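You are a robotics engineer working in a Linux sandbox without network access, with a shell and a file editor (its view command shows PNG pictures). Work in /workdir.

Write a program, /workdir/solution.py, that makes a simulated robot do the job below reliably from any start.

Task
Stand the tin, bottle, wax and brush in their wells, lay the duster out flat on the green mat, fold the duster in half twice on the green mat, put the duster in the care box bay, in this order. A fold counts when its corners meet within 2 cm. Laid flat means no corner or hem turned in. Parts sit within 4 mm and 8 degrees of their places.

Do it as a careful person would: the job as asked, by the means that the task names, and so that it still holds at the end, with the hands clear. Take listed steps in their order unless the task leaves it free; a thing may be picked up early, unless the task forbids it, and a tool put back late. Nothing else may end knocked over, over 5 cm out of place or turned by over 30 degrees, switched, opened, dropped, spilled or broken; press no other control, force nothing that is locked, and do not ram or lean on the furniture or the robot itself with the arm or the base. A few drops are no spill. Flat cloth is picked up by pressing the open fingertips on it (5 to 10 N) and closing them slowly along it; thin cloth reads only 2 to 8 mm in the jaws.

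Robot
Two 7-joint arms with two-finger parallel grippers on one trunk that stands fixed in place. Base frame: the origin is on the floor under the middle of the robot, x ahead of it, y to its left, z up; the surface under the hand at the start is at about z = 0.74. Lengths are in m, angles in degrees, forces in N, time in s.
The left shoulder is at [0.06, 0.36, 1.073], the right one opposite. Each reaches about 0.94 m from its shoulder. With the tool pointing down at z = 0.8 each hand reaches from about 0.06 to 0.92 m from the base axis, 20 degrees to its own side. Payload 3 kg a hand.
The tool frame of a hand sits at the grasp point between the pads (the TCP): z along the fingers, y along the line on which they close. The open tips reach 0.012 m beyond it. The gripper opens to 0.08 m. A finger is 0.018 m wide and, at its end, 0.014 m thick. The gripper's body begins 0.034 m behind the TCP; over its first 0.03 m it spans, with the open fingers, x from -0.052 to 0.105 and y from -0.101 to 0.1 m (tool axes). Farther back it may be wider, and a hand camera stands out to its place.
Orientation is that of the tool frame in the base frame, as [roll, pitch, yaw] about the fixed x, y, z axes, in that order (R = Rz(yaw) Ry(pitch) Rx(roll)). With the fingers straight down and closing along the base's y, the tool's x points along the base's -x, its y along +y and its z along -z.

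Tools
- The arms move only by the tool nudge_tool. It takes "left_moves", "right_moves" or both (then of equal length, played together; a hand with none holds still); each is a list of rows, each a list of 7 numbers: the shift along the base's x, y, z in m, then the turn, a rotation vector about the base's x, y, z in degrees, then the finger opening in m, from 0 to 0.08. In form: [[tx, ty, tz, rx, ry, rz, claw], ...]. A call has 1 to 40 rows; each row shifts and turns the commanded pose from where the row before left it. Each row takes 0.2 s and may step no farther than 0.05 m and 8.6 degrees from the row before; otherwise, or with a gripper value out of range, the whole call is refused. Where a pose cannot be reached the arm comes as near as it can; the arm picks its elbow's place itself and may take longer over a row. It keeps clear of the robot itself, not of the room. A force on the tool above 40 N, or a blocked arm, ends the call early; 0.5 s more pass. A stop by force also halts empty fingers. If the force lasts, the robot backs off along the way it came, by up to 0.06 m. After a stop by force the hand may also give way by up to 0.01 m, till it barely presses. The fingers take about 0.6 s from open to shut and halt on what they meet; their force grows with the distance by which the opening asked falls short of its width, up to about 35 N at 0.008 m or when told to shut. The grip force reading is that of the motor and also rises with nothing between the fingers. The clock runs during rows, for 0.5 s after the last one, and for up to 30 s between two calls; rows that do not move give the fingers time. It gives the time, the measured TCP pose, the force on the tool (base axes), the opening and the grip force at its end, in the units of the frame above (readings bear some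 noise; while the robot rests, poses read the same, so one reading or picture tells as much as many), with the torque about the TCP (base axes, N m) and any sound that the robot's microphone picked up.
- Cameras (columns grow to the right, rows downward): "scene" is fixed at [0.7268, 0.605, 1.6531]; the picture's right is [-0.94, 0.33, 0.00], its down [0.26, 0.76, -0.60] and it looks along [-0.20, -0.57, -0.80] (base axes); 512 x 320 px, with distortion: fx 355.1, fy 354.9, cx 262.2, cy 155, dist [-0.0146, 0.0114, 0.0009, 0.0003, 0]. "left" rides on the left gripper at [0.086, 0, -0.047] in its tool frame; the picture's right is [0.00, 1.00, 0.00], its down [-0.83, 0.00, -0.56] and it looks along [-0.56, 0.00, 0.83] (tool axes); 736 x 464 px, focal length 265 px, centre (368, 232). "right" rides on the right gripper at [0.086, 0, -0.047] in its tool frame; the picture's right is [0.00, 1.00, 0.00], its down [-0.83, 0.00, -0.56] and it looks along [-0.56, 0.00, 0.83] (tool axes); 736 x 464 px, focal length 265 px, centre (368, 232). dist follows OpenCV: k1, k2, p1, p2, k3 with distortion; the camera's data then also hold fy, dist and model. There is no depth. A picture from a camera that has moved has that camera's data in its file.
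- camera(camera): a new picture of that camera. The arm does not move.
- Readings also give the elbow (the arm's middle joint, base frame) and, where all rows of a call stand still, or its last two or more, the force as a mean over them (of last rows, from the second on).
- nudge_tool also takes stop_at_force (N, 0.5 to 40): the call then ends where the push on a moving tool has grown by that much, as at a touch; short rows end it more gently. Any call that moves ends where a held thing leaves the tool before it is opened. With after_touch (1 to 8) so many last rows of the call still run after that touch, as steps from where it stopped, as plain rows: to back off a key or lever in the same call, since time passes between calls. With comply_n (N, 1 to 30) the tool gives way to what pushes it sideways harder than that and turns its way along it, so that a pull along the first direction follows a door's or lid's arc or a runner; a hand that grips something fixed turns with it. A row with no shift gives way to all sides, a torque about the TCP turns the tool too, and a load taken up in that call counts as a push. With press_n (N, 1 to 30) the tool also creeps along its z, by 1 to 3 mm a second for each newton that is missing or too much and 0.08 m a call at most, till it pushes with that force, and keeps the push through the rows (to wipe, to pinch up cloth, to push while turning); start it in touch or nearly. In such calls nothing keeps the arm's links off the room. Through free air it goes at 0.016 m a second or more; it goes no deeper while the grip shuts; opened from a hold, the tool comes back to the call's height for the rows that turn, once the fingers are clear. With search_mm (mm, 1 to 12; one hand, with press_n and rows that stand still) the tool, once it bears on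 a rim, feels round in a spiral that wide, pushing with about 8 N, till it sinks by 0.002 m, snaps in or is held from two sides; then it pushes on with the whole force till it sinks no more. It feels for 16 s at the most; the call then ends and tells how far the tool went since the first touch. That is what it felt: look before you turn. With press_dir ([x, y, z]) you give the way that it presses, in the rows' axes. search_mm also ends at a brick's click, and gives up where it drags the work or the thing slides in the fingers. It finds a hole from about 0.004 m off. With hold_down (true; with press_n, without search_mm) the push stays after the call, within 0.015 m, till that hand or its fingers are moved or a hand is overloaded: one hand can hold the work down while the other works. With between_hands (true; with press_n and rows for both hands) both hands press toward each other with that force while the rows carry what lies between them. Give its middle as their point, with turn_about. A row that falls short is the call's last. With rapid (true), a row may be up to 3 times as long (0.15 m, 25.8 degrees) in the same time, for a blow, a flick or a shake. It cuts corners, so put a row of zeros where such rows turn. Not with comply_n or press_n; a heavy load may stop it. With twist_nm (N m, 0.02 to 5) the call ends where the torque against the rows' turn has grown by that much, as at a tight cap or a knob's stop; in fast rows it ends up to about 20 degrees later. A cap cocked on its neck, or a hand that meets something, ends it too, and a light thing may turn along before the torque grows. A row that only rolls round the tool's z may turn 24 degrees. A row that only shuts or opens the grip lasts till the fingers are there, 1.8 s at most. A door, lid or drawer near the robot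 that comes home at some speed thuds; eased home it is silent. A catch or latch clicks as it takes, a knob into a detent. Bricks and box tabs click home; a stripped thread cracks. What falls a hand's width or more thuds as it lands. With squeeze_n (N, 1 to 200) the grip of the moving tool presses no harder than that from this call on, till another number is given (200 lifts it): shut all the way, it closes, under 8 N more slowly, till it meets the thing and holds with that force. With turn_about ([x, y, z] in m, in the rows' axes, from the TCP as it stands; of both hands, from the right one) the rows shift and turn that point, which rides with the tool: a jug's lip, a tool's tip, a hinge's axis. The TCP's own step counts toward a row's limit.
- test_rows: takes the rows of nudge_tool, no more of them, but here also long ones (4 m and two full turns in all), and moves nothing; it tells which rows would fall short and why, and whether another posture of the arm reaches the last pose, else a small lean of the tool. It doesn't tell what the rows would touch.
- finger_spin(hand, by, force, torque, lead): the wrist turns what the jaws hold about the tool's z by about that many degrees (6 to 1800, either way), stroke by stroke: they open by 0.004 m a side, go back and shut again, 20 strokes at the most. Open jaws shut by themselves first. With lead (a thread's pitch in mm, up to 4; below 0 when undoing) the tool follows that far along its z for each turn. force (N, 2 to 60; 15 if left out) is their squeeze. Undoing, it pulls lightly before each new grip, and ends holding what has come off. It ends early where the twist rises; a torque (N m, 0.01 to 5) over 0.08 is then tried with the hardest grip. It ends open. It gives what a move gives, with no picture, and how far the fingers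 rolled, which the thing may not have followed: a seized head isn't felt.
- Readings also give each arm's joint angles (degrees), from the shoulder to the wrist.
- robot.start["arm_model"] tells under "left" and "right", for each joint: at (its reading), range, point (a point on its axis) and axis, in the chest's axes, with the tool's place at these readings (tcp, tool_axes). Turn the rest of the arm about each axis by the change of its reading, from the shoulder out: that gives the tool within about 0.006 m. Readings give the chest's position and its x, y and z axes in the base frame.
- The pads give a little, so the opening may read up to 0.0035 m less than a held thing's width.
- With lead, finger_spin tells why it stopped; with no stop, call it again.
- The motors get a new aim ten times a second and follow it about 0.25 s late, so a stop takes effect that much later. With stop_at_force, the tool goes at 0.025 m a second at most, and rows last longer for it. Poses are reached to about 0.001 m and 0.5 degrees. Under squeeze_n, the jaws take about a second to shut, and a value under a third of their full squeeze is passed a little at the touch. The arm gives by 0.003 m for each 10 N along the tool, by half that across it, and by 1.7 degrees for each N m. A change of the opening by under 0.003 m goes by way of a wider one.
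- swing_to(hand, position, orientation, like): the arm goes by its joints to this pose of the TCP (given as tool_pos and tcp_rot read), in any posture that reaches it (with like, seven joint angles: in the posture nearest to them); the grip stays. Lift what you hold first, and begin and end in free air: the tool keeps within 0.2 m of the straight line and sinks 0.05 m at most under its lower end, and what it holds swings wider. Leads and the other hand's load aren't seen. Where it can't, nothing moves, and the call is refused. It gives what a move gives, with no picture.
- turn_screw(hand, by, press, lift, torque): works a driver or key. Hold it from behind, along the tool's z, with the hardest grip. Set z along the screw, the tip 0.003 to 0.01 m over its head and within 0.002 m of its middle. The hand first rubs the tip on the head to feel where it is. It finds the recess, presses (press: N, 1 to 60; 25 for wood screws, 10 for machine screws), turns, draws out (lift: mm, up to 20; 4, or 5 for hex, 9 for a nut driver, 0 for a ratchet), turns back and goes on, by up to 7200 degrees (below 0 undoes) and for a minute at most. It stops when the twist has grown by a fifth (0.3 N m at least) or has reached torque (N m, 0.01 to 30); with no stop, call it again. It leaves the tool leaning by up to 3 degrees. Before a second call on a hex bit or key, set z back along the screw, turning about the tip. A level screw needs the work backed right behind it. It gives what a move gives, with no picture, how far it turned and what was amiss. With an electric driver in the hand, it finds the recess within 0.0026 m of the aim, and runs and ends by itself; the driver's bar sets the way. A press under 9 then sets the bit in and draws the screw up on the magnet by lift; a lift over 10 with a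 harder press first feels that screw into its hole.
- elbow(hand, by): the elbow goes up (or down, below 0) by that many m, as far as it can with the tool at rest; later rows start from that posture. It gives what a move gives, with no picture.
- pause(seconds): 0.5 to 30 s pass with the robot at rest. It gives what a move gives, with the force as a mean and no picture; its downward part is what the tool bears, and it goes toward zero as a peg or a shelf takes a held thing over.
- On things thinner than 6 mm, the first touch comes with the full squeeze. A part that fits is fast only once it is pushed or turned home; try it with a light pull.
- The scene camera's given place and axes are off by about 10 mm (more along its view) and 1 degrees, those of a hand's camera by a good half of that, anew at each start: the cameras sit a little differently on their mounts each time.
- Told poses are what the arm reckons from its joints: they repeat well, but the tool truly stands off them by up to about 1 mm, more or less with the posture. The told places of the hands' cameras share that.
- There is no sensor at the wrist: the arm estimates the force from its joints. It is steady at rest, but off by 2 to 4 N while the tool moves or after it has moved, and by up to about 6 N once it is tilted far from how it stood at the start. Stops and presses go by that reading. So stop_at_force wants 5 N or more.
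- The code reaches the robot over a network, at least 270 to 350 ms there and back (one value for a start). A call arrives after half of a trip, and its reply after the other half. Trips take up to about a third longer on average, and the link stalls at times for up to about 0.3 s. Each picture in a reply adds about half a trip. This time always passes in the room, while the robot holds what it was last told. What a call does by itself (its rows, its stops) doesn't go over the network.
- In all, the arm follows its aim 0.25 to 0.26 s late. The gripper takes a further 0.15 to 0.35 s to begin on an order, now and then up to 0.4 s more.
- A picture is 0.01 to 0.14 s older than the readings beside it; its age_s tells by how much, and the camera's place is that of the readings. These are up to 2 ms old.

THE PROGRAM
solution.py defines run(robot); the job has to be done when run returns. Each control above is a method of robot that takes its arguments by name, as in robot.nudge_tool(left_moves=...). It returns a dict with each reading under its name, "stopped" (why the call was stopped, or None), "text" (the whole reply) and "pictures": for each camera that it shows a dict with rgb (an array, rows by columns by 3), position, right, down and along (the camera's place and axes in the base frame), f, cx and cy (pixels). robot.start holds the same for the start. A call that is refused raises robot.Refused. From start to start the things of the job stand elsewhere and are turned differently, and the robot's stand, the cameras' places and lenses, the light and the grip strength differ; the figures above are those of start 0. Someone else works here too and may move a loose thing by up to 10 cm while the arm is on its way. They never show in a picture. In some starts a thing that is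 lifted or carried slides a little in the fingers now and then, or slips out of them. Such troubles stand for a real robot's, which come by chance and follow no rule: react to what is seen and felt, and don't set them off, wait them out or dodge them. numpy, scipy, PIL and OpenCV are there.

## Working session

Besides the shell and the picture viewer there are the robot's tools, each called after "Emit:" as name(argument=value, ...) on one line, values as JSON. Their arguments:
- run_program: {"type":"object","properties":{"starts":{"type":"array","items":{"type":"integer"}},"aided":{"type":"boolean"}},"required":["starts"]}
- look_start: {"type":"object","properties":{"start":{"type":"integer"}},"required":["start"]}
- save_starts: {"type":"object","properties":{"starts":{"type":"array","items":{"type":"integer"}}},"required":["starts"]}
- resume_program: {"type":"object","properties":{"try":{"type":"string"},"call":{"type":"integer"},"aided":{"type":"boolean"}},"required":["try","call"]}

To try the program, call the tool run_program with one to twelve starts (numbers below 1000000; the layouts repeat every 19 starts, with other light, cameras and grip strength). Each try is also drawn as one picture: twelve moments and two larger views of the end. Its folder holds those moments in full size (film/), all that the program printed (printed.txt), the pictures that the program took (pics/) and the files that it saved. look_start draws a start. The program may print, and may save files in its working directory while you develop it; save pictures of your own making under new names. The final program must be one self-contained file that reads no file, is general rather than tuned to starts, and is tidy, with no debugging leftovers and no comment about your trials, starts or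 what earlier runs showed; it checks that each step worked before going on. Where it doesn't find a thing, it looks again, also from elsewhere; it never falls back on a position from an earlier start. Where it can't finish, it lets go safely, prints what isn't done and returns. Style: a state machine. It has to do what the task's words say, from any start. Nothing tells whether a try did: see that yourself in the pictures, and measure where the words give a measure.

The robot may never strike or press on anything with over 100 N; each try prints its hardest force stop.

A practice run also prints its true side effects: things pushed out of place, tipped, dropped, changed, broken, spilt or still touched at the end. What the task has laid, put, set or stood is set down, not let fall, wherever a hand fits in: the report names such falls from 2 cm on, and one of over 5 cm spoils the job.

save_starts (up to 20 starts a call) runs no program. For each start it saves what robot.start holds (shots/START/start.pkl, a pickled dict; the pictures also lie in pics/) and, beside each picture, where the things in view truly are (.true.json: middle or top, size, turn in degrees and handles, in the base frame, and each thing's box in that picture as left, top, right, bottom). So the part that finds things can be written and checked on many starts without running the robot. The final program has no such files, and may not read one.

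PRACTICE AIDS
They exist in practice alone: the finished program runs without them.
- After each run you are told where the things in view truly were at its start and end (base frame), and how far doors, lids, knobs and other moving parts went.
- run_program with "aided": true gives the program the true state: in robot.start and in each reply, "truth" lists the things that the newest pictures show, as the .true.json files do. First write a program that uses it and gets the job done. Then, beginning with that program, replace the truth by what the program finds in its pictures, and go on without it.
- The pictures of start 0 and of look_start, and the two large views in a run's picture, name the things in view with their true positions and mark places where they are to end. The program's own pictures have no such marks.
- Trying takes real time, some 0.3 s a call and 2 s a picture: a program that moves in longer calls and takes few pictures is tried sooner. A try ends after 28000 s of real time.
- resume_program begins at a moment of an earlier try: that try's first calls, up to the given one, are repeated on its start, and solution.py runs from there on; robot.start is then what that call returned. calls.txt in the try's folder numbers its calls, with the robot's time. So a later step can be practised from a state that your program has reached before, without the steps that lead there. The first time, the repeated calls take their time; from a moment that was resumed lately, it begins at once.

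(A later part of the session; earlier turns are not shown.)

```bash
cd /workdir; cat src/h_cloth.py
```

```text
# ------------------------------------------------------------------ holding the duster

# How to pinch: the opening, the TCP's way in from the edge, the layers under the fingers, and the
# least width which tells that they are all held.  A scoop leans so that its outer finger runs on
# the mat, and slides inwards by `anchor` half openings so that its inner one pins the layers.
Bite = namedtuple("Bite", "jaw inset layers least lean anchor", defaults=(0, 0))
Hold = namedtuple("Hold", "pose bite slide", defaults=(np.zeros(3),))
EMPTY = 0.0008
TIP_BITE = Bite(0.045, 0.022, 2, EMPTY)
HEM_BITE = Bite(0.04, 0.012, 1, EMPTY)
MIDDLE_BITE = Bite(0.042, 0.0, 1, 0.0015)
END_SCOOP = Bite(0.04, 0.013, 2, 0.00265, 2.5, 1.2)
SPINE_SCOOP = Bite(0.05, 0.017, 4, 0.00265, 4.5, 1.1)
LEAST_SPAN = 0.17
LAY_Z = TABLE_Z + 0.03
V = {}  # DEV


def edge_hold(p, outward, prefer, bite):
    """The hold whose jaws close across an edge at p, with its yaw nearest to the one given."""
    R = turn(bite.lean * left_of(outward)) @ tool(prefer + wrap(bearing(outward) + 90 - prefer, 180))
    return Hold(Pose(p - bite.inset * outward, R), bite, -bite.anchor * bite.jaw / 2 * outward)


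def yaw_of(pose):
    return tilt_and_yaw(pose.R)[1]


def on_tiptoe(pose, jaw, z):
    """The pose, raised or lowered until the lowest point of the hand is at this height."""
    return raised(pose, z - placed(pose, hand_points(jaw))[:, 2].min())


def abreast(middle, z, heading, span):
    """A way point for both hands side by side, with their jaws closing along the heading."""
    return {h: (at_height(middle + SIDE[h] * span / 2 * compass(heading + 90), z), heading - 90 * SIDE[h])
            for h in HANDS}


class Cloth:
    """Sees the duster, pinches it up, carries it and lets it go."""

    def __init__(self, bench):
        self.bench, self.arms = bench, bench.arms
        self.outline = None
        self.holds = {}
        self.missed = []

    def on_mat(self, x, y, z=TABLE_Z):
        """A point given from the middle of the mat, along its edges as seen from the robot."""
        return at_height(placed(self.bench.mat, (x, y, 0)), z)

    def obstacles(self):
        return Planner(self.bench.box, self.bench.parts, None).obstacles(None)

    def look(self, spot=None):
        """Take the duster's outline from straight above."""
        spot = self.on_mat(-0.08, 0) if spot is None else spot
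        for aside in (*ASIDE, (0, 0.35, 0), (0, -0.25, 0)):
            hand = "left" if (spot + aside)[1] > max(0.0, self.bench.mat.p[1] + 0.2) else "right"
            view = self.bench.look(hand, eye_pose(spot + aside, 180, 0, 0.42))
            try:
                self.outline = Outline(view, spot + aside)
            except Setback:
                continue
            log('outline', self.outline.area / SQUARE ** 2, self.outline.whole, [(np.round(c.p[:2], 3).tolist(), round(c.angle), np.round(c.runs, 2).tolist(), round(c.blunt * 1000)) for c in self.outline.corners()]); log_cloth(self.bench.robot)  # DEV
            if self.outline.whole:
                return
            spot = at_height(self.outline.middle - [0.09, 0, 0], TABLE_Z)
        raise Setback("the duster is not wholly in sight")

    def reaching(self, hand, p, yaw):
        """The pose with the least lean at which the hand gets to a point."""
        heading, obstacles = bearing(p - shoulder(hand)), self.obstacles()
        for lean, swerve in itertools.product(sorted(range(-30, 61, 3), key=abs), (0, 15, -15, 30, -30)):
            pose = Pose(p, tool(yaw, lean, heading + swerve))
            if (within_reach(hand, pose, 0.005) and spare_reach(hand, pose) < 0.45
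                    and gap_to(obstacles, placed(pose, HAND_BODY)) > 0.008):
                return pose
        raise Setback("the way for the duster is out of reach")

    def posed(self, way):
        """The way points with a pose wherever they give a hand only a point and a yaw."""
        return [{h: goal if isinstance(goal, Pose) else self.reaching(h, *goal) for h, goal in point.items()}
                for point in way]

    def touching(self, hold):
        """The pose of a hold when the fingertips are just over the cloth."""
        ground = ground_level(self.bench.box, hold.pose.p)
        return on_tiptoe(hold.pose, hold.bite.jaw, ground + 0.002 + 0.0008 * hold.bite.layers)

    def workable(self, holds, way_on=lambda poses: []):
        """The holds, leaning about their closing lines no more than reach and room ask; or None.

        Two hands must also be able to go on together along way_on(their poses).
        """
        obstacles, choices = self.obstacles(), {h: [] for h in holds}
        for (hand, hold), lean in itertools.product(holds.items(), (0, 9, -9, 18, -18, 27, -27)):
            hold = hold._replace(pose=Pose(hold.pose.p, turn(lean * hold.pose.R[:, 1]) @ hold.pose.R))
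            low = self.touching(hold)
            if within_reach(hand, low, 0.005) and gap_to(obstacles, placed(low, hand_points(hold.bite.jaw))) > 0.002:
                choices[hand].append((lean ** 2, hold, low))
        tests = 0
        for choice in sorted(itertools.product(*choices.values()), key=lambda c: sum(cost for cost, _, _ in c)):
            poses = {h: low for h, (_, _, low) in zip(holds, choice)}
            if len(holds) == 2:
                if cdist(*map(arm_balls, poses, poses.values())).min() < LEAST_SPAN - 0.005 or tests == 3:
                    continue
                tests += 1
                if not self.arms.can_follow(*self.arms.overhead(**poses), *self.posed(way_on(poses))):
                    continue
            return {h: hold for h, (_, hold, _) in zip(holds, choice)}

    def misses_at(self, p):
        return sum(norm((p - spot)[:2]) < 0.035 for spot in self.missed)

    def pinch(self, holds):
        """Press open fingertips on the cloth and close them slowly, after a last look at it.

        Fingers that straddle a narrow tip stay just clear of the bare mat instead.
        """
        arms, earlier = self.arms, self.missed
        self.missed = earlier + [hold.pose.p for hold in holds.values()]
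        arms.park(*[h for h in HANDS if h not in holds])
        above = {h: Pose(at_height(hold.pose.p, 0.84), hold.pose.R) for h, hold in holds.items()}
        arms.move(*arms.overhead(**above), *[still(h) for h in holds])
        low, pressing = {}, []
        for hand, hold in holds.items():
            close = Outline(self.bench.picture(hand), hold.pose.p, 0.1)
            shift = self.outline.correction(close, hold.pose.p)
            low[hand] = Pose(self.touching(hold).p + shift, hold.pose.R)
            tips = placed(hold.pose, [(0, s * (hold.bite.jaw / 2 + 0.005), 0) for s in (1, -1)])
            log('shift', hand, shift * 1000, [round(self.outline.depth(p) * 1000) for p in tips], 'lean', round(norm(tilt_and_yaw(hold.pose.R)[0])))  # DEV
            if max(map(self.outline.depth, tips)) > 0.008:
                pressing.append(hand)
        arms.move({**{h: at_height(low[h].p, 0.82) for h in holds},
                   **{h + "_jaw": holds[h].bite.jaw for h in holds}, "rows": 2},
                  {h: raised(low[h], 0.012) for h in holds}, {**low, "step": 0.004}, step=0.02)
        self.holds = holds
        self.close([h for h in holds if h not in pressing], -0.0015)
        self.close(pressing, 0, press_n=8)
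        log('pinched', [arms.width(h) * 1000 for h in holds], pressing); log_cloth(self.bench.robot)  # DEV
        if all(arms.width(h) > hold.bite.least for h, hold in holds.items()):
            arms.feel({h: raised(arms.aim[h], 0.02) for h in holds}, *[still(h) for h in holds], step=0.01)
        log('lifted', [arms.width(h) * 1000 for h in holds])  # DEV
        missed = [hold.pose.p for h, hold in holds.items() if arms.width(h) <= hold.bite.least]
        self.missed = earlier + missed if missed else []
        if missed:
            raise Setback("the fingers did not take up the cloth")

    def close(self, hands, settle, **options):
        """Shut jaws at an even pace: the rows creep, so that none of them waits for the fingers."""
        if hands:
            start = {h: raised(self.arms.aim[h], settle) for h in hands}
            count = int(min(self.holds[h].bite.jaw for h in hands) / 0.004)
            self.arms.move({**start, "rows": 3}, *[
                {**{h: placed(start[h], (0.0003 * (k % 2), 0, 0)) + k / count * self.holds[h].slide for h in hands},
                 **{h + "_jaw": (1 - k / count) * self.holds[h].bite.jaw for h in hands}}
                for k in range(1, count + 1)], {**dict.fromkeys(hands), "rows": 4}, **options)

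    def carry(self, way, step):
        """Take the cloth through way points, and check that it is still held."""
        arms = self.arms
        arms.move(*self.posed(way), step=step)
        arms.aim.update({h: arms.pose(h) for h in self.holds})
        if min(map(arms.width, self.holds)) < EMPTY:
            raise Setback("the duster has slipped out of the jaws")

    def let_go(self, ahead=None):
        """Open the jaws; with a way ahead, stroke the hem that they held out flat."""
        arms, holds = self.arms, self.holds
        arms.move({**{h + "_jaw": 0.025 for h in holds}, "rows": 4})
        self.holds = {}
        if ahead is not None:
            arms.feel(*[{h: self.skimming(h, arms.aim[h].p + s * ahead) for h in holds}
                        for s in (0, HEM_BITE.jaw)], step=0.015)
        arms.move({h: raised(arms.aim[h], 0.08) for h in holds}, step=0.025)

    def skimming(self, hand, p):
        """The pose in which the hand passes as low over the cloth as it can."""
        try:
            pose = self.reaching(hand, at_height(p, LAY_Z), yaw_of(self.arms.aim[hand]))
        except Setback:
            pose = self.arms.aim[hand]
        return on_tiptoe(pose, 0.025, TABLE_Z + 0.004)

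    def put_down(self):
        """Lay whatever the hands still hold of the duster down, and open them."""
        arms = self.arms
        holding = [h for h in self.holds if arms.width(h) > EMPTY]
        if holding and arms.aim[holding[-1]].p[2] > 0.85:
            hand = holding[-1]
            arms.move({OTHER[hand] + "_jaw": 0.04, "rows": 4})
            self.holds = {hand: self.holds[hand]}
            arms.park(OTHER[hand])
            self.draw_out()
        elif self.holds:
            arms.feel({h: at_height(arms.aim[h].p, min(LAY_Z, arms.aim[h].p[2] + 0.003)) for h in self.holds},
                      step=0.01, stop_at_force=10)
            self.let_go()

    def draw_out(self):
        """Hang the duster from the one hand that holds it, and draw it out across the mat."""
        (hand,) = self.holds
        now, yaw = self.arms.aim[hand], -90 * SIDE[hand]
        line = np.clip(0.57 - self.bench.mat.p[0], -0.08, 0.0)
        start = self.on_mat(line, 0.2, 1.16)
        end = self.on_mat(line - 0.03, -0.22 if hand == "right" else 0.0, LAY_Z)
        self.carry([{hand: (at_height(now.p, max(0.9, now.p[2])), yaw_of(now))},
                    {hand: (at_height((now.p + start) / 2, 1.17), yaw)}, {hand: (start, yaw)}], 0.045)
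        self.carry([{hand: (start + s * (end - start), yaw)} for s in np.linspace(0, 1, 6)[1:]], 0.035)
        self.let_go()


# ------------------------------------------------------------------ laying the duster out

# A way to lift the duster by both hands; `aside` is how far left of them its middle will hang.
Lift = namedtuple("Lift", "worth holds is_hem aside")
HANGING = SQUARE - 0.03


class Spreading:
    """Opens the duster by hanging it between both hands, at last by the two ends of one hem."""

    def __init__(self, cloth):
        self.cloth, self.arms = cloth, cloth.arms
        self.last_held = None

    def choose(self):
        """The most promising lift that the hands can make, or None."""
        cloth = self.cloth
        for lift in sorted((*self.hem_lifts(), *self.tip_lifts()), key=lambda lift: -lift.worth):
            left, right = (lift.holds[h].pose.p for h in HANDS)
            if (abs(wrap(bearing(left - right) - 90)) < 80 and norm(left - right) > LEAST_SPAN - 0.01
                    and max(map(cloth.misses_at, (left, right))) < 3):
                holds = cloth.workable(lift.holds, lambda poses: self.rise(lift, poses))
                if holds:
                    return lift._replace(holds=holds)

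    def step(self):
        cloth, outline = self.cloth, self.cloth.outline
        self.arms.park("left")
        lift = self.choose()
        if lift:
            log('ACT', 'hem' if lift.is_hem else 'tip', *[h.pose.p[:2] for h in lift.holds.values()], round(lift.worth, 3))  # DEV
            return self.lay_by_two(lift)
        tips = sorted(outline.tips(), key=lambda p: 0.1 * cloth.misses_at(p) - norm(p - outline.middle))
        for hand, p, flip in itertools.product(("right", "left"), tips, (1, -1)):
            holds = cloth.workable({hand: self.tip_hold(p, unit(outline.jut(p)), flip)})
            if holds:
                log('ACT drag', p[:2])  # DEV
                cloth.pinch(holds)
                self.last_held = None
                return cloth.draw_out()
        raise Setback("the duster is out of reach")

    def tip_hold(self, p, outward, flip=1):
        """The hold whose jaws close across a tip of the duster; deeper where one has failed."""
        inset = TIP_BITE.inset + 0.012 * self.cloth.misses_at(p - TIP_BITE.inset * outward)
        return Hold(Pose(p - inset * outward, tool(bearing(-flip * outward))), TIP_BITE)

    def hem_hold(self, hand, p, outward):
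        """The hold whose jaws close across a hem; deeper where one has failed."""
        more = 0.008 * self.cloth.misses_at(p)
        bite = HEM_BITE._replace(jaw=HEM_BITE.jaw + more, inset=HEM_BITE.inset + more)
        return edge_hold(p, outward, -90 * SIDE[hand], bite)

    def is_last_fold(self, *points):
        """Whether points lie along the line that the duster last hung from, doubled."""
        return self.last_held is not None and self.cloth.outline.area < 0.8 * SQUARE ** 2 and (
            cdist(points, np.linspace(*self.last_held, 20)).min(1).max() < 0.07)

    def hem_lifts(self):
        """Lifts by two points of a long stretch of hem that starts at a square corner."""
        outline, best = self.cloth.outline, V.get('margin', 0.045)
        for corner in filter(is_square, outline.corners()):
            for arm, run, side in zip(corner.arms, corner.runs, (1, -1)):
                along = unit(outline.nearest(corner.p + min(run, SQUARE) * arm) - corner.p)
                outward = -side * left_of(along)
                if run > SQUARE + 0.02 or self.is_last_fold(corner.p, corner.p + run * along):
                    continue
                for first, last in itertools.product({best, 0.016}, min(run, SQUARE) - np.arange(0.016, 0.12, 0.0145)):
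                    ends = [corner.p + first * along, outline.nearest(corner.p + last * along)]
                    if last - first > LEAST_SPAN and outline.depth(ends[1] - 0.036 * outward) > 0.003:
                        worth = (0.5 - abs(first - best) - abs(SQUARE - best - last) - 0.04 * outward[0]
                                 - 0.04 * sum(map(self.cloth.misses_at, ends)))
                        ends.sort(key=lambda p: -p[1])
                        yield Lift(worth, {h: self.hem_hold(h, p, outward) for h, p in zip(HANDS, ends)},
                                   True, np.sign(along[1]) * (SQUARE - first - last) / 2)

    def tip_lifts(self):
        """Lifts by two tips of the edge, the more like the ends of one hem the better."""
        outline = self.cloth.outline
        corners = list(filter(is_square, outline.corners()))
        for ends in itertools.combinations(outline.tips(), 2):
            ends = sorted(ends, key=lambda p: -p[1])
            along, span, holds = unit(ends[0] - ends[1]), norm(ends[0] - ends[1]), {}
            if span < LEAST_SPAN + 0.02 or self.is_last_fold(*ends):
                continue
            worth = min(span, 0.25, 0.56 - span)
            for hand, p in zip(HANDS, ends):
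                holds[hand] = self.tip_hold(p, unit(unit(outline.jut(p)) + SIDE[hand] * along))
                worth += 2 * norm(outline.jut(p)) - 0.03 * self.cloth.misses_at(p)
                for corner in corners:
                    k = int(np.argmin([SIDE[hand] * arm @ along for arm in corner.arms]))
                    arm = corner.arms[k]
                    if norm(corner.p - p) < 0.015 and outline.area > 0.33 * SQUARE ** 2 and -SIDE[hand] * arm @ along > 0.8:
                        holds[hand] = self.hem_hold(hand, corner.p + 0.016 * arm, (2 * k - 1) * left_of(arm))
                        worth += 0.03
            yield Lift(worth, holds, False, 0.0)

    def foot(self, lift):
        """Where on the mat the lower end of the hanging duster is to come to rest."""
        mat = self.cloth.bench.mat
        near = np.clip(0.46 - mat.p[0], 0.022 - MAT_HALF - 0.03 * (not lift.is_hem), 0.07 - MAT_HALF)
        return np.array([near, np.clip(norm((mat.p - shoulder("left"))[:2]) - 0.76, 0, 0.02) - lift.aside])

    def rise(self, lift, poses):
        """Way points that lift the duster from these poses until it hangs square to the mat."""
        left, right = (poses[h].p for h in HANDS)
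        middle, heading, span = (left + right) / 2, bearing(left - right) - 90, norm(left - right) - 0.003
        start, ahead = self.cloth.on_mat(*self.foot(lift) - [0.06, 0]), bearing(self.cloth.bench.mat.R[:, 0])
        return [{h: Pose(p, poses[h].R) for h, (p, _) in abreast(middle, 0.82, heading, span).items()}] + [
            abreast(middle + s * (start - middle), min(TABLE_Z + HANGING + 0.055, 0.87 + 0.45 * s),
                    heading + s * (ahead - heading), span) for s in (0.35, 0.6, 0.8, 1)]

    def span(self):
        return norm(self.arms.pose("left").p - self.arms.pose("right").p)

    def pull_taut(self, heading):
        """Draw the hands apart until the duster between them pulls."""
        arms, room = self.arms, (0.38 - self.span()) * compass(heading + 90)
        arms.feel({h: arms.aim[h].p + SIDE[h] * room / 2 for h in HANDS}, step=0.002, stop_at_force=6)
        log('taut', self.span(), bool(arms.reading['stopped']), arms.reading['left_ft_force'], arms.reading['right_ft_force'])  # DEV

    def lay_by_two(self, lift):
        """Hang the duster between both hands and lay it down, moving away from the robot."""
        cloth, arms, ahead = self.cloth, self.arms, bearing(self.cloth.bench.mat.R[:, 0])
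        cloth.pinch(lift.holds)
        cloth.carry(self.rise(lift, {h: arms.pose(h) for h in HANDS}), 0.04)
        (near, aside), span, depth = self.foot(lift), self.span(), HANGING
        if not lift.is_hem:
            self.pull_taut(ahead)
            span = self.span() - 0.006
            depth *= min(1, (SQUARE - 0.025) / span)
            aside = min(aside, 0.155 - span / 2)
        log('hanging', span); log_cloth(cloth.bench.robot)  # DEV
        start = cloth.on_mat(near - 0.06, aside, TABLE_Z + depth + 0.035)
        end = cloth.on_mat(near + depth, aside, LAY_Z)
        cloth.carry([abreast(p, p[2], ahead, span) for p in np.linspace(start, end, 8)], 0.03)
        self.last_held = [arms.aim[h].p for h in HANDS]
        cloth.let_go(compass(ahead) if lift.is_hem else None)


# ------------------------------------------------------------------ folding and stowing the duster

class Folding:
    """Halves the duster from far to near and then from left to right, and takes it to the bay."""

    def __init__(self, cloth):
        self.cloth, self.arms = cloth, cloth.arms

    def lies_folded(self, folds):
        """Whether the outline is that of the duster with so many neat folds."""
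        outline = self.cloth.outline
        ring = outline.quadrangle()
        sides = np.linalg.norm(ring - np.roll(ring, -1, 0), axis=1)
        wanted = SQUARE / np.array([(1, 1), (1, 2), (2, 2)][folds] * 2)
        log('sides', folds, (sides - wanted) * 1000, outline.area / np.prod(wanted[:2]), 'corner gaps', [round(-outline.depth(p) * 1000) for p in ring])  # DEV
        if folds == 0:
            return (abs(sides - wanted).max() < 0.014 and outline.area > 0.945 * SQUARE ** 2
                    and min(map(outline.depth, ring)) > -0.011)
        return abs(sides - wanted).max() < 0.02 and abs(outline.area / np.prod(wanted[:2]) - 1) < 0.12

    def lies_on_mat(self):
        mat = self.cloth.bench.mat
        return abs((self.cloth.outline.points - mat.p) @ mat.R)[:, :2].max() < MAT_HALF

    def lies_in_bay(self):
        box = self.cloth.bench.box
        x, y, _ = ((self.cloth.outline.points - box.p) @ box.R).T
        return x.min() > BOX_WALL - BOX_HALF[0] and x.max() < INSERT_X and abs(y).max() < BOX_HALF[1] - BOX_WALL

    def side_points(self, share):
        """Points on the left and the right edge, this share of the way from the near edge."""
        near_left, near_right, far_right, far_left = self.cloth.outline.quadrangle()
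        return near_left + share * (far_left - near_left), near_right + share * (far_right - near_right)

    def first_holds(self):
        """Holds near both ends of the line that halves the flat duster, or None."""
        left, right = self.side_points(0.5)
        along = unit(left - right)
        return self.cloth.workable({
            h: edge_hold(p - SIDE[h] * V.get('in1', 0.035) * along, left_of(along), -90 * SIDE[h], V.get('bite1', MIDDLE_BITE))
            for h, p in zip(HANDS, (left, right))})

    def fold_once(self, holds):
        """Lift the duster along its middle, and lay the two halves down together."""
        cloth, mat = self.cloth, self.cloth.bench.mat
        cloth.pinch(holds)
        starts = {h: self.arms.pose(h) for h in HANDS}
        span = norm(starts["left"].p - starts["right"].p) - 0.002
        length = (SQUARE - holds["left"].bite.jaw) / 2
        near, top = np.clip(0.45 - mat.p[0], 0.05 - MAT_HALF, 0.08 - MAT_HALF), TABLE_Z + length + 0.04
        cloth.carry([{h: (at_height(pose.p, top), yaw_of(pose)) for h, pose in starts.items()}], 0.025)
        log('hanging', [self.arms.width(h) * 1000 for h in starts]); log_cloth(cloth.bench.robot)  # DEV
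        way = [(near - 0.06, top)] + [(near + length - (length + 0.06) * s, TABLE_Z + 0.018 + length * s ** 0.8)
                                      for s in np.linspace(1, 0, 7)]
        cloth.carry([abreast(cloth.on_mat(x, 0), z, bearing(mat.R[:, 0]), span) for x, z in way], 0.025)
        log('laid'); log_cloth(cloth.bench.robot)  # DEV
        cloth.let_go()

    def scoop(self, p, outward, bite):
        """The hold that takes up all layers of an edge; it leans more where one has failed."""
        return edge_hold(p, outward, 0, bite._replace(lean=bite.lean + 1.5 * min(2, self.cloth.misses_at(p))))

    def fold_again(self):
        """Scoop up both layers of the left end, and take them over to the right one."""
        cloth, arms, bite = self.cloth, self.arms, V.get('bite2', END_SCOOP)
        left, right = self.side_points(V.get('s', 0.44))
        across = unit(right - left)
        cloth.pinch({"right": self.scoop(left, -across, bite)})
        start = placed(arms.pose("right"), (0, 0, 0.012))
        end = right - (bite.inset + bite.jaw / 2 - V.get('bias2', -0.001)) * across - V.get('biasx', 0.003) * left_of(across)

        def tips_at(p, height, lean):
            R = tool(bearing(across) + 90, lean, bearing(-across))
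            return {"right": Pose(at_height(p, TABLE_Z + height) - 0.012 * R[:, 2], R)}

        cloth.carry([tips_at(start + (s + (1 - np.cos(np.pi * s)) / 2) / 2 * (end - start),
                             0.004 + 0.01 * s + V.get('arch', 0.05) * np.sin(np.pi * s), np.interp(s, (0, 0.15, 0.5), (0, 5, 25)))
                     for s in np.linspace(0, 1, 12)[1:]], 0.025)
        log('laid', [arms.width('right') * 1000]); log_cloth(cloth.bench.robot)  # DEV
        cloth.holds = {}
        arms.move({**tips_at(end + 0.012 * across, 0.014, 25), "right_jaw": 0.02, "rows": 4})
        arms.move(tips_at(end + 0.06 * across, 0.014, 25), tips_at(end + 0.06 * across, 0.09, 0), step=0.015)

    def stow(self):
        """Scoop the folded duster up at its last fold, and draw it low over the rim into the bay."""
        cloth, box, bite = self.cloth, self.cloth.bench.box, V.get('bite4', SPINE_SCOOP)
        spine, hems = self.side_points(0.45)
        hold, width = self.scoop(spine, unit(spine - hems), bite), norm(spine - hems)
        ahead, yaw, z = box.R[:, 1], bearing(box.R[:, 0]), TABLE_Z + V.get('low', 0.07)
        foot = placed(box, BAY_MIDDLE + [-0.007, -width / 2, 0.02])
        end = foot + (width - bite.inset - bite.jaw / 2 + 0.005) * ahead
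        hand = max(HANDS, key=lambda h: min(spare_reach(h, hold.pose), spare_reach(h, Pose(end, tool(yaw))) + 0.04))
        cloth.pinch({hand: hold})
        cloth.carry([{hand: (p, yaw)} for p in (
            at_height(self.arms.pose(hand).p + 0.04 * ahead, z), at_height(foot + 0.02 * ahead, z),
            at_height(end - 0.025 * ahead, z - 0.01), end)], 0.025)
        log('laid', [self.arms.width(hand) * 1000], hand); log_cloth(cloth.bench.robot)  # DEV
        cloth.let_go()
```

```bash
cd /workdir; cat src/i_job.py src/devbase.py; cat src/g_seat.py
```

```text
# ------------------------------------------------------------------ the job

MOST_SETBACKS, MOST_LAYINGS = 40, 40


class Job:
    """The state machine: each state does one step, and gives the state that comes next."""

    def __init__(self, robot):
        self.robot, self.arms = robot, Arms(robot)
        self.bench = Bench(robot, self.arms)
        self.cloth = Cloth(self.bench)
        self.spreading, self.folding = Spreading(self.cloth), Folding(self.cloth)
        self.seating = None
        self.folds, self.stowed = 0, False
        self.setbacks = self.layings = 0

    def run(self):
        state = self.survey
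        while state:
            try:
                state = state()
            except (Setback, self.robot.Refused) as trouble:
                print(f"Setback: {trouble}")
                log('SETBACK', trouble)  # DEV
                self.setbacks += 1
                if self.setbacks >= V.get('setbacks', 99): return  # DEV
                state = self.recover if self.setbacks < MOST_SETBACKS else self.give_up
                if self.setbacks > MOST_SETBACKS + 2:
                    state = self.report

    def survey(self):
        if V.get('exp'): restore(self.bench, V['run']); exec(open('/workdir/src/' + V['exp']).read(), {**globals(), 'job': self, 'A': self.arms, 'C': self.cloth, 'F': self.folding, 'robot': self.robot}); return None  # DEV
        if V.get('run'): restore(self.bench, V['run']); self.folds = V.get('folds', 0); self.bench.seated = set(PARTS); return self.judge_duster  # DEV
        self.bench.survey(self.setbacks)
        if V.get('skip'): self.bench.seated = set(PARTS); self.bench.parts = {}; return self.judge_duster  # DEV
        return self.choose_part

    def review(self):
        if V.get('skip'): return self.finish if self.stowed else self.judge_duster  # DEV
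        self.bench.overview(self.setbacks)
        return self.choose_part

    def choose_part(self):
        for name, part in PARTS.items():
            if name not in self.bench.seated:
                if name not in self.bench.parts:
                    raise Setback(f"the {name} is not in sight")
                self.seating = Seating(self.bench, part)
                return self.pick_part
        if V.get('parts'): return self.finish  # DEV
        return self.finish if self.stowed else self.judge_duster

    def pick_part(self):
        self.seating.pick()
        return self.carry_part

    def carry_part(self):
        self.seating.carry()
        return self.seat_part

    def seat_part(self):
        self.seating.set_down()
        return self.review

    def judge_duster(self):
        """Look at the duster, and go on from how it truly lies."""
        self.cloth.look()
        folding = self.folding
        if self.folds == 2 and folding.lies_folded(2):
            return self.stow_duster
        self.folds = min(self.folds, 1)
        if self.folds == 1 and folding.lies_folded(1):
            return self.fold_again
        if self.folds and V.get('once'): return None  # DEV
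        self.folds = 0
        if folding.lies_folded(0) and folding.lies_on_mat():
            return self.fold_once
        return self.spread_duster

    def spread_duster(self):
        if self.layings >= V.get('layings', 99): return None  # DEV
        if self.layings == MOST_LAYINGS:
            return self.give_up
        self.layings += 1
        self.spreading.step()
        return self.judge_duster

    def fold_once(self):
        log('ACT fold1')  # DEV
        if V.get('nofold'): return None  # DEV
        holds = self.folding.first_holds()
        if holds is None:
            return self.spread_duster
        self.folding.fold_once(holds)
        self.folds = 1
        return self.judge_duster

    def fold_again(self):
        log('ACT fold2')  # DEV
        self.folding.fold_again()
        self.folds = 2
        return self.judge_duster

    def stow_duster(self):
        log('ACT stow')  # DEV
        if V.get('nostow'): return None  # DEV
        self.folding.stow()
        return self.check_bay

    def check_bay(self):
        self.cloth.look(placed(self.bench.box, BAY_MIDDLE - [0.04, 0, FLOOR_Z]))
        if not (self.folding.lies_in_bay() and self.folding.lies_folded(2)):
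            self.folds = 0
            if V: return None  # DEV
            raise Setback("the duster does not lie folded in the bay")
        self.stowed = True
        return self.review

    def recover(self):
        """Set down what the hands hold, and lift them clear for a new look."""
        self.free_hands()
        return self.survey if self.bench.mat is None else self.review

    def free_hands(self):
        if self.seating:
            self.seating.put_back()
        self.cloth.put_down()
        low = {h: raised(pose, 0.07) for h, pose in self.arms.aim.items() if pose.p[2] < 0.85}
        if low:
            self.arms.feel(low, step=0.02)

    def give_up(self):
        self.free_hands()
        return self.finish

    def finish(self):
        self.arms.park(*HANDS)
        return self.report

    def report(self):
        undone = [f"the {name} is not in its well" for name in PARTS if name not in self.bench.seated]
        if not self.stowed:
            undone += [f"the duster has {self.folds} of its 2 folds and is not stowed in the bay"]
        print("Not done: " + "; ".join(undone) if undone else "The job is done.")


def run(robot):
    robot = Spy(robot); V.update(variant() if robot.start['t'] < 1 else pop_variant())  # DEV
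    Job(robot).run()


import os, re, time, pickle
def log(*a):
    with open('log.txt','a') as f: f.write(' '.join(str(np.round(x,4).tolist()) if isinstance(x,(np.ndarray,float)) else str(x) for x in a)+'\n')
def start_no(): return int(re.findall(r'start(\d+)',os.getcwd())[-1])
class Spy:
    def __init__(s,robot):
        s.r=robot; s.start=robot.start; s.Refused=robot.Refused; s.n=0; s.last=robot.start; s.truth={}; s.note(robot.start); s.t0=time.time()
    def note(s,o):
        for t in o.get('truth',[]): s.truth[t['name']]=t
    def __getattr__(s,name):
        def f(**k):
            o=getattr(s.r,name)(**k); s.n+=1; s.note(o)
            if name=='camera':
                d=s.truth.get('duster')
                import glob
                fs=sorted(glob.glob('pics/*.png'))
                log(f"#{s.n} pic {os.path.basename(fs[-1]) if fs else ''}")
                if fs:
                    with open('shots.pkl','ab') as g: pickle.dump(dict(file=fs[-1],n=s.n,truth=dict(s.truth),now=[t['name'] for t in o.get('truth',[])],jaw=s.last.get(k['camera']+'_width',0.08)),g)
            elif name=='test_rows':
                if 'short' in o['text']: log(f"#{s.n} test",o['text'][:200])
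            else:
                s.last=o
                for h in HANDS:
                    if h+'_moves' in k or name!='nudge_tool':
                        log(f"#{s.n} t={o['t']} r={time.time()-s.t0:.0f} {h} {o[h+'_tool_pos']} rot {o[h+'_tcp_rot']} F {o[h+'_ft_force']} w {o[h+'_width']} q {[round(x) for x in o[h+'_joint angles']]}",{a:b for a,b in k.items() if 'moves' not in a} or '',o['stopped'] or '')
            return o
        return f

TN={'tin':'dubbin tin','bottle':'oil bottle','wax':'wax block','brush':'horsehair brush'}
def off_truth(robot,part,pose):
    t=robot.truth.get(TN[part.name])
    if pose is None or t is None: return None if pose is None else np.round(pose.p,4).tolist()
    c=placed(pose,part.middle); return 'ERR',np.round((c-t['centre'])*1e3,1).tolist()+([] if part.is_round else [round(wrap(bearing(pose.R[:,0])-t['yaw']-90,180),1)])+([] if pose.R[2,2]>0.9 else ['LYING'])
def log_cloth(robot):
    d=robot.truth.get('duster')
    if d:
        c=np.array(d['own_corners']); D=np.linalg.norm(c[:,None]-c,axis=2)*1e3
        log('   TRUE',d['lies_open'],d['own_corners'],'top',d['top_z'],'' if np.sort(D.ravel())[7]>60 else f'all {D.max():.0f}' if D.max()<100 else f'pairs {np.sort(D.ravel())[4:8:2].round()}')
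def dev_pic(robot,c): robot.camera(camera=c)
def restore(B,d):
    B.errors,B.casts,mat,box=pickle.load(open(f'/workdir/runs/{d}/cal.dev','rb')); B.mat,B.box=Pose(*mat),Pose(*box)
def pop_variant():
    L=open('/workdir/queue.txt').read().strip().split('\n'); open('/workdir/queue.txt','w').write('\n'.join(L[1:])+'\n'); log('VARIANT',L[0]); print(L[0]); return {**dict(skip=1,setbacks=1,layings=0),**eval('dict('+L[0]+')')}
def variant():
    L=eval(open('/workdir/variants.txt').read()); v={**L.get('all',{}),**L.get(start_no(),{})}; log('VARIANT',v); return v


# ------------------------------------------------------------------ looking round

SEEN, SEATED = 0.27, 0.15
WELL_DEPTH = INSERT_Z - FLOOR_Z
SUNK = {name: part.sunk(WELL_DEPTH) for name, part in PARTS.items()}
STANDING, LEVEL = [0.002, 0.002, 0.001, 0.2, 0.2, 0.4], [0.002, 0.002, 1e-5, 0.001, 0.001, 0.4]
ASIDE = [(0, 0, 0), (0.06, 0.08, -0.03), (0.02, -0.1, 0), (0, 0.12, 0.02), (0.08, -0.05, -0.05)]


class Bench:
    """What the cameras have told of the things on the table."""

    def __init__(self, robot, arms):
        self.robot, self.arms = robot, arms
        self.errors = {h: np.zeros(6) for h in HANDS}
        self.casts = dict.fromkeys(HANDS)
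        self.mat = self.box = None
        self.parts, self.seated = {}, set()
        self.duster = cKDTree([(0, 0)])

    def picture(self, hand):
        picture = self.robot.camera(camera=hand)["pictures"][hand]
        pickle.dump((self.errors, self.casts, self.mat and tuple(self.mat), self.box and tuple(self.box)), open('cal.dev', 'wb'))  # DEV
        return View(picture, self.arms.width(hand), self.errors[hand], self.casts[hand])

    def look(self, hand, pose):
        """A picture from an empty hand at this pose, or as near to it as the arm comes."""
        self.arms.park(OTHER[hand])
        way = self.arms.overhead(**{hand: pose})
        stopped = self.arms.feel(way[0], {**way[1], hand + "_jaw": 0.08}, way[2], still(hand))
        if stopped:
            raise Setback(stopped)
        return self.picture(hand)

    def survey(self, attempt):
        """Find the mat and the box, and by their lines how the cameras sit on the hands."""
        aside = np.array(ASIDE[attempt % len(ASIDE)])
        if attempt == 0:
            pictures = self.robot.start["pictures"]
        else:
            self.arms.park(*HANDS)
            pictures = {c: self.robot.camera(camera=c)["pictures"][c] for c in (*HANDS, "scene")}
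        views = {h: [View(pictures[h], self.arms.width(h))] for h in HANDS}
        score, mat = find_mat([View(pictures["scene"]), *views["left"], *views["right"]])
        spot = aside + (mat.p if score > 0.4 else BENCH_MIDDLE)
        for offset, *angles in (((-0.03, 0.12, 0), 90, 25, 0.36), ((-0.09, 0, 0), 180, 0, 0.4)):
            views["right"].append(self.look("right", eye_pose(spot + offset, *angles)))
        score, box = find_box(views["left"] + views["right"])
        spot = aside + (box.p if score > 0.3 else BENCH_MIDDLE + [0, 0.2, 0])
        for offset, *angles in (((-0.1, -0.08, 0), -90, 25, 0.34), ((-0.14, -0.03, 0), 180, 0, 0.38)):
            views["left"].append(self.look("left", eye_pose(spot + offset, *angles)))
        both = views["left"] + views["right"]
        (mat_score, mat), (box_score, box) = find_mat(both), find_box(both)
        if mat_score < 0.5 or box_score < 0.3:
            raise Setback("the mat or the box is not in sight")
        mat, box, errors, share = calibrate(views, mat, box)
        log('survey', mat_score, box_score, share, mat.p, box.p, bearing(box.R[:, 0]))  # DEV
        if share < 0.55:
            raise Setback("the outlines of the mat and the box are not clear")
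        self.mat, self.box, self.errors = mat, box, errors
        self.casts = {h: views[h][-1].cast for h in HANDS}
        views = {h: [view.corrected(errors[h]) for view in views[h]] for h in HANDS}
        self.note_parts(views["left"][1:] + views["right"][2:])

    def overview(self, attempt):
        """Look over the table from above, and bring the places of the things up to date."""
        spot = self.box.p + [-0.13, -0.08, 0] + ASIDE[attempt % len(ASIDE)]
        view = self.look("left", eye_pose(spot, 180, 0, 0.42))
        box, share = fit_box([view], self.box, LEVEL, (4, 2))
        log('overview', share, (box.p - self.box.p) * 1000)  # DEV
        if share < 0.4:
            self.survey(attempt + 1)
        else:
            self.move_box(level_pose(*box.p[:2], bearing(box.R[:, 0])))
            self.note_parts([view])

    def move_box(self, box):
        self.box = box
        self.parts.update({name: well_pose(box, name) for name in self.seated})

    def note_parts(self, views):
        chart = Chart(at_height(self.mat.p, TABLE_Z + 0.015), 0.36, 0.005)
        self.duster = cKDTree(np.vstack([
            chart.points[chart.merge(views, lambda v: v.blueness()) > 0.03][:, :2], (0, 0)]))
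        for name, part in PARTS.items():
            in_well = self.in_well(name, views)
            if name in self.seated and in_well > SEATED:
                continue
            pose, sure = self.parts.pop(name, None), 0
            if pose is not None and name not in self.seated:
                pose, sure = part.fit(views, pose, SLIDING, (4, 2))
            if sure < part.sure:
                pose, sure = find_part(part, views, self.box, (self.mat.p + self.box.p) / 2, 0.48)
            log('noted', name, sure, off_truth(self.robot, part, pose))  # DEV
            self.seated.discard(name)
            if in_well > max(SEATED, sure - 0.1):
                self.parts[name] = well_pose(self.box, name)
                self.seated.add(name)
            elif sure > SEEN:
                self.parts[name] = pose

    def in_well(self, name, views):
        """How sure it is that the part stands in its well."""
        well = well_pose(self.box, name)
        pose, sure = SUNK[name].fit(views, well, SLIDING / 4, (4, 2))
        log('seated?', name, sure, (pose.p - well.p) * 1000, off_truth(self.robot, PARTS[name], well))  # DEV
        return sure if norm(pose.p - well.p) < 0.004 else 0.0


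# ------------------------------------------------------------------ standing a part in its well

class Seating:
    """Takes one part to its well, or first to the bay where no single grip will do."""

    def __init__(self, bench, part):
        self.bench, self.arms, self.part = bench, bench.arms, part
        self.transfer = self.planner = self.held = None
        self.to_well = True

    def plan(self):
        bench, part, before = self.bench, self.part, self.transfer
        self.planner, pose = Planner(bench.box, bench.parts, bench.duster), bench.parts[part.name]
        for self.to_well in (True, False):
            transfers = (self.planner.to_well if self.to_well else self.planner.to_bay)(part, pose)
            if before:
                transfers.sort(key=lambda t: t.cost + (t.hand != before.hand)
                               + norm(turn_of(t.pick.R @ before.pick.R.T)) / 60)
            for transfer in transfers[:12]:
                route = self.planner.route(part, transfer, transfer.place)
                if route and (self.to_well or self.planner.to_well(part, transfer.goal)):
                    self.arms.park(OTHER[transfer.hand])
                    way = [*self.arms.overhead(**{transfer.hand: transfer.pick}),
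                           *[{transfer.hand: pose} for pose in route]]
                    if self.arms.can_follow(*way):
                        self.transfer = transfer
                        log('plan', part.name, self.to_well, transfer.hand, transfer.cost, [(unwound_yaw(transfer.hand, p)[1], norm(tilt_and_yaw(p.R)[0])) for p in (transfer.pick, transfer.place)])  # DEV
                        return
        raise Setback(f"no grip is open on the {part.name}")

    def pick(self):
        """Look at the part from just above until it stays where it is, and grip it."""
        bench, arms, part = self.bench, self.arms, self.part
        self.plan()
        for _ in range(5):
            expected, before = bench.parts[part.name], self.transfer
            view = bench.look(before.hand, raised(before.pick, 0.07))
            pose, sure = find_part(part, [view], bench.box, expected.p, 0.15)
            log('close', part.name, sure, off_truth(bench.robot, part, pose))  # DEV
            if sure < SEEN:
                raise Setback(f"the {part.name} is not where it was")
            bench.parts[part.name] = pose
            self.plan()
            if self.transfer.hand == before.hand and norm(self.transfer.pick.p - before.pick.p) < 0.015:
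                break
        hand, pick, width = self.transfer.hand, self.transfer.pick, self.transfer.width
        arms.move({hand: raised(pick, 0.06), hand + "_jaw": width + 0.014}, still(hand))
        if arms.feel({hand: pick}, step=0.01, stop_at_force=9):
            raise Setback(f"the hand met something over the {part.name}")
        arms.move({hand + "_jaw": 0}, still(hand))
        self.held = chain(inverse(self.transfer.place), self.transfer.goal)
        if not -0.006 < arms.width(hand) - width < 0.004:
            raise Setback(f"the {part.name} is not squarely in the jaws")

    def carry(self):
        hand = self.transfer.hand
        route = self.planner.route(self.part, self.transfer, self.transfer.place)
        if route is None:
            raise Setback(f"no way is open for the {self.part.name}")
        self.arms.move(*[{hand: pose} for pose in route[:-1]], still(hand), step=0.03)

    def sight(self):
        """The tool pose that stands the part at its goal, from one picture of the part and the box."""
        bench, part, hand = self.bench, self.part, self.transfer.hand
        if self.arms.width(hand) < self.transfer.width / 2:
            raise Setback(f"the {part.name} has slipped out of the jaws")
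        view, now = bench.picture(hand), self.arms.pose(hand)
        x, y, z = now.R.T
        slides = np.array([[*0.003 * x, 0, 0, 0], [*0.003 * z, 0, 0, 0], [0, 0, 0, *4 * y],
                           [*0.0007 * y, 0, 0, 0], [0, 0, 0, *0.5 * x], [0, 0, 0, *0.5 * z]])
        pose, sure = max((part.fit([view], chain(now, self.held), slides, reaches, 0.45)
                          for reaches in ((5, 3, 2), (16, 10, 5, 3, 2))), key=lambda fit: fit[1])
        for name in (*bench.seated, part.name):
            view.hide(placed(pose if name == part.name else bench.parts[name], PARTS[name].corners))
        box, share = fit_box([view], bench.box, STANDING, (8, 5, 3, 2))
        log('sight', part.name, sure, off_truth(bench.robot, part, pose), 'slid', (pose.p - chain(now, self.held).p) * 1000, turn_of(pose.R @ chain(now, self.held).R.T), 'box', share, (well_pose(box, part.name).p - well_pose(bench.box, part.name).p) * 1000)  # DEV
        if sure > SEEN:
            self.held = chain(inverse(now), pose)
        if share < 0.35:
            raise Setback("the box is not where it was")
        goal = chain(box, chain(inverse(self.planner.box), self.transfer.goal))
        bench.move_box(level_pose(*box.p[:2], bearing(box.R[:, 0])))
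        return chain(Pose(goal.p, self.transfer.goal.R), inverse(self.held))

    def set_down(self):
        arms, hand = self.arms, self.transfer.hand
        place = self.sight()
        for attempt in range(4):
            arms.move({hand: Pose(at_height(place.p, arms.aim[hand].p[2]), place.R)},
                      {hand: raised(place, WELL_DEPTH + 0.007)}, still(hand), step=0.02)
            place = self.sight()
            lowest = self.planner.release_pose(place, self.transfer.width)
            arms.move({hand: raised(place, WELL_DEPTH + 0.004)}, still(hand))
            arms.feel({hand: lowest}, step=0.003, stop_at_force=7)
            log('inserted', (arms.pose(hand).p - place.p) * 1000, (lowest.p - place.p) * 1000)  # DEV
            if self.to_well and arms.pose(hand).p[2] > place.p[2] + 0.008:
                arms.feel(still(hand), press_n=8, search_mm=5, press_dir=[0, 0, -1])
                log('searched', (arms.pose(hand).p - place.p) * 1000, arms.reading['text'][:300])  # DEV
            if not self.to_well or arms.pose(hand).p[2] < place.p[2] + 0.008:
                break
            arms.move({hand: raised(arms.aim[hand], 0.008)})
        else:
            raise Setback(f"the {self.part.name} does not go into its well")
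        self.let_go()
        self.bench.parts[self.part.name] = self.transfer.goal
        if self.to_well:
            if self.bench.in_well(self.part.name, [self.bench.picture(hand)]) < SEATED:
                raise Setback(f"the {self.part.name} does not sit in its well")
            self.bench.seated.add(self.part.name)

    def let_go(self):
        arms, hand = self.arms, self.transfer.hand
        arms.move({hand + "_jaw": max(self.transfer.width, arms.width(hand)) + RELEASE_GAP}, still(hand))
        self.held = None
        arms.move({hand: raised(arms.aim[hand], 0.03), "step": 0.01},
                  {hand: raised(arms.aim[hand], 0.07)}, still(hand))

    def put_back(self):
        """Set a part that is still in the jaws down where it was picked up."""
        if self.held is None:
            return
        arms, hand, pick = self.arms, self.transfer.hand, self.transfer.pick
        if arms.width(hand) > 0.005 and norm(arms.aim[hand].p - pick.p) > 0.01:
            above = arms.overhead(**{hand: raised(pick, 0.025)})
            arms.feel(*above, step=0.03)
            arms.feel({hand: pick}, step=0.005, stop_at_force=7)
        self.let_go()
```

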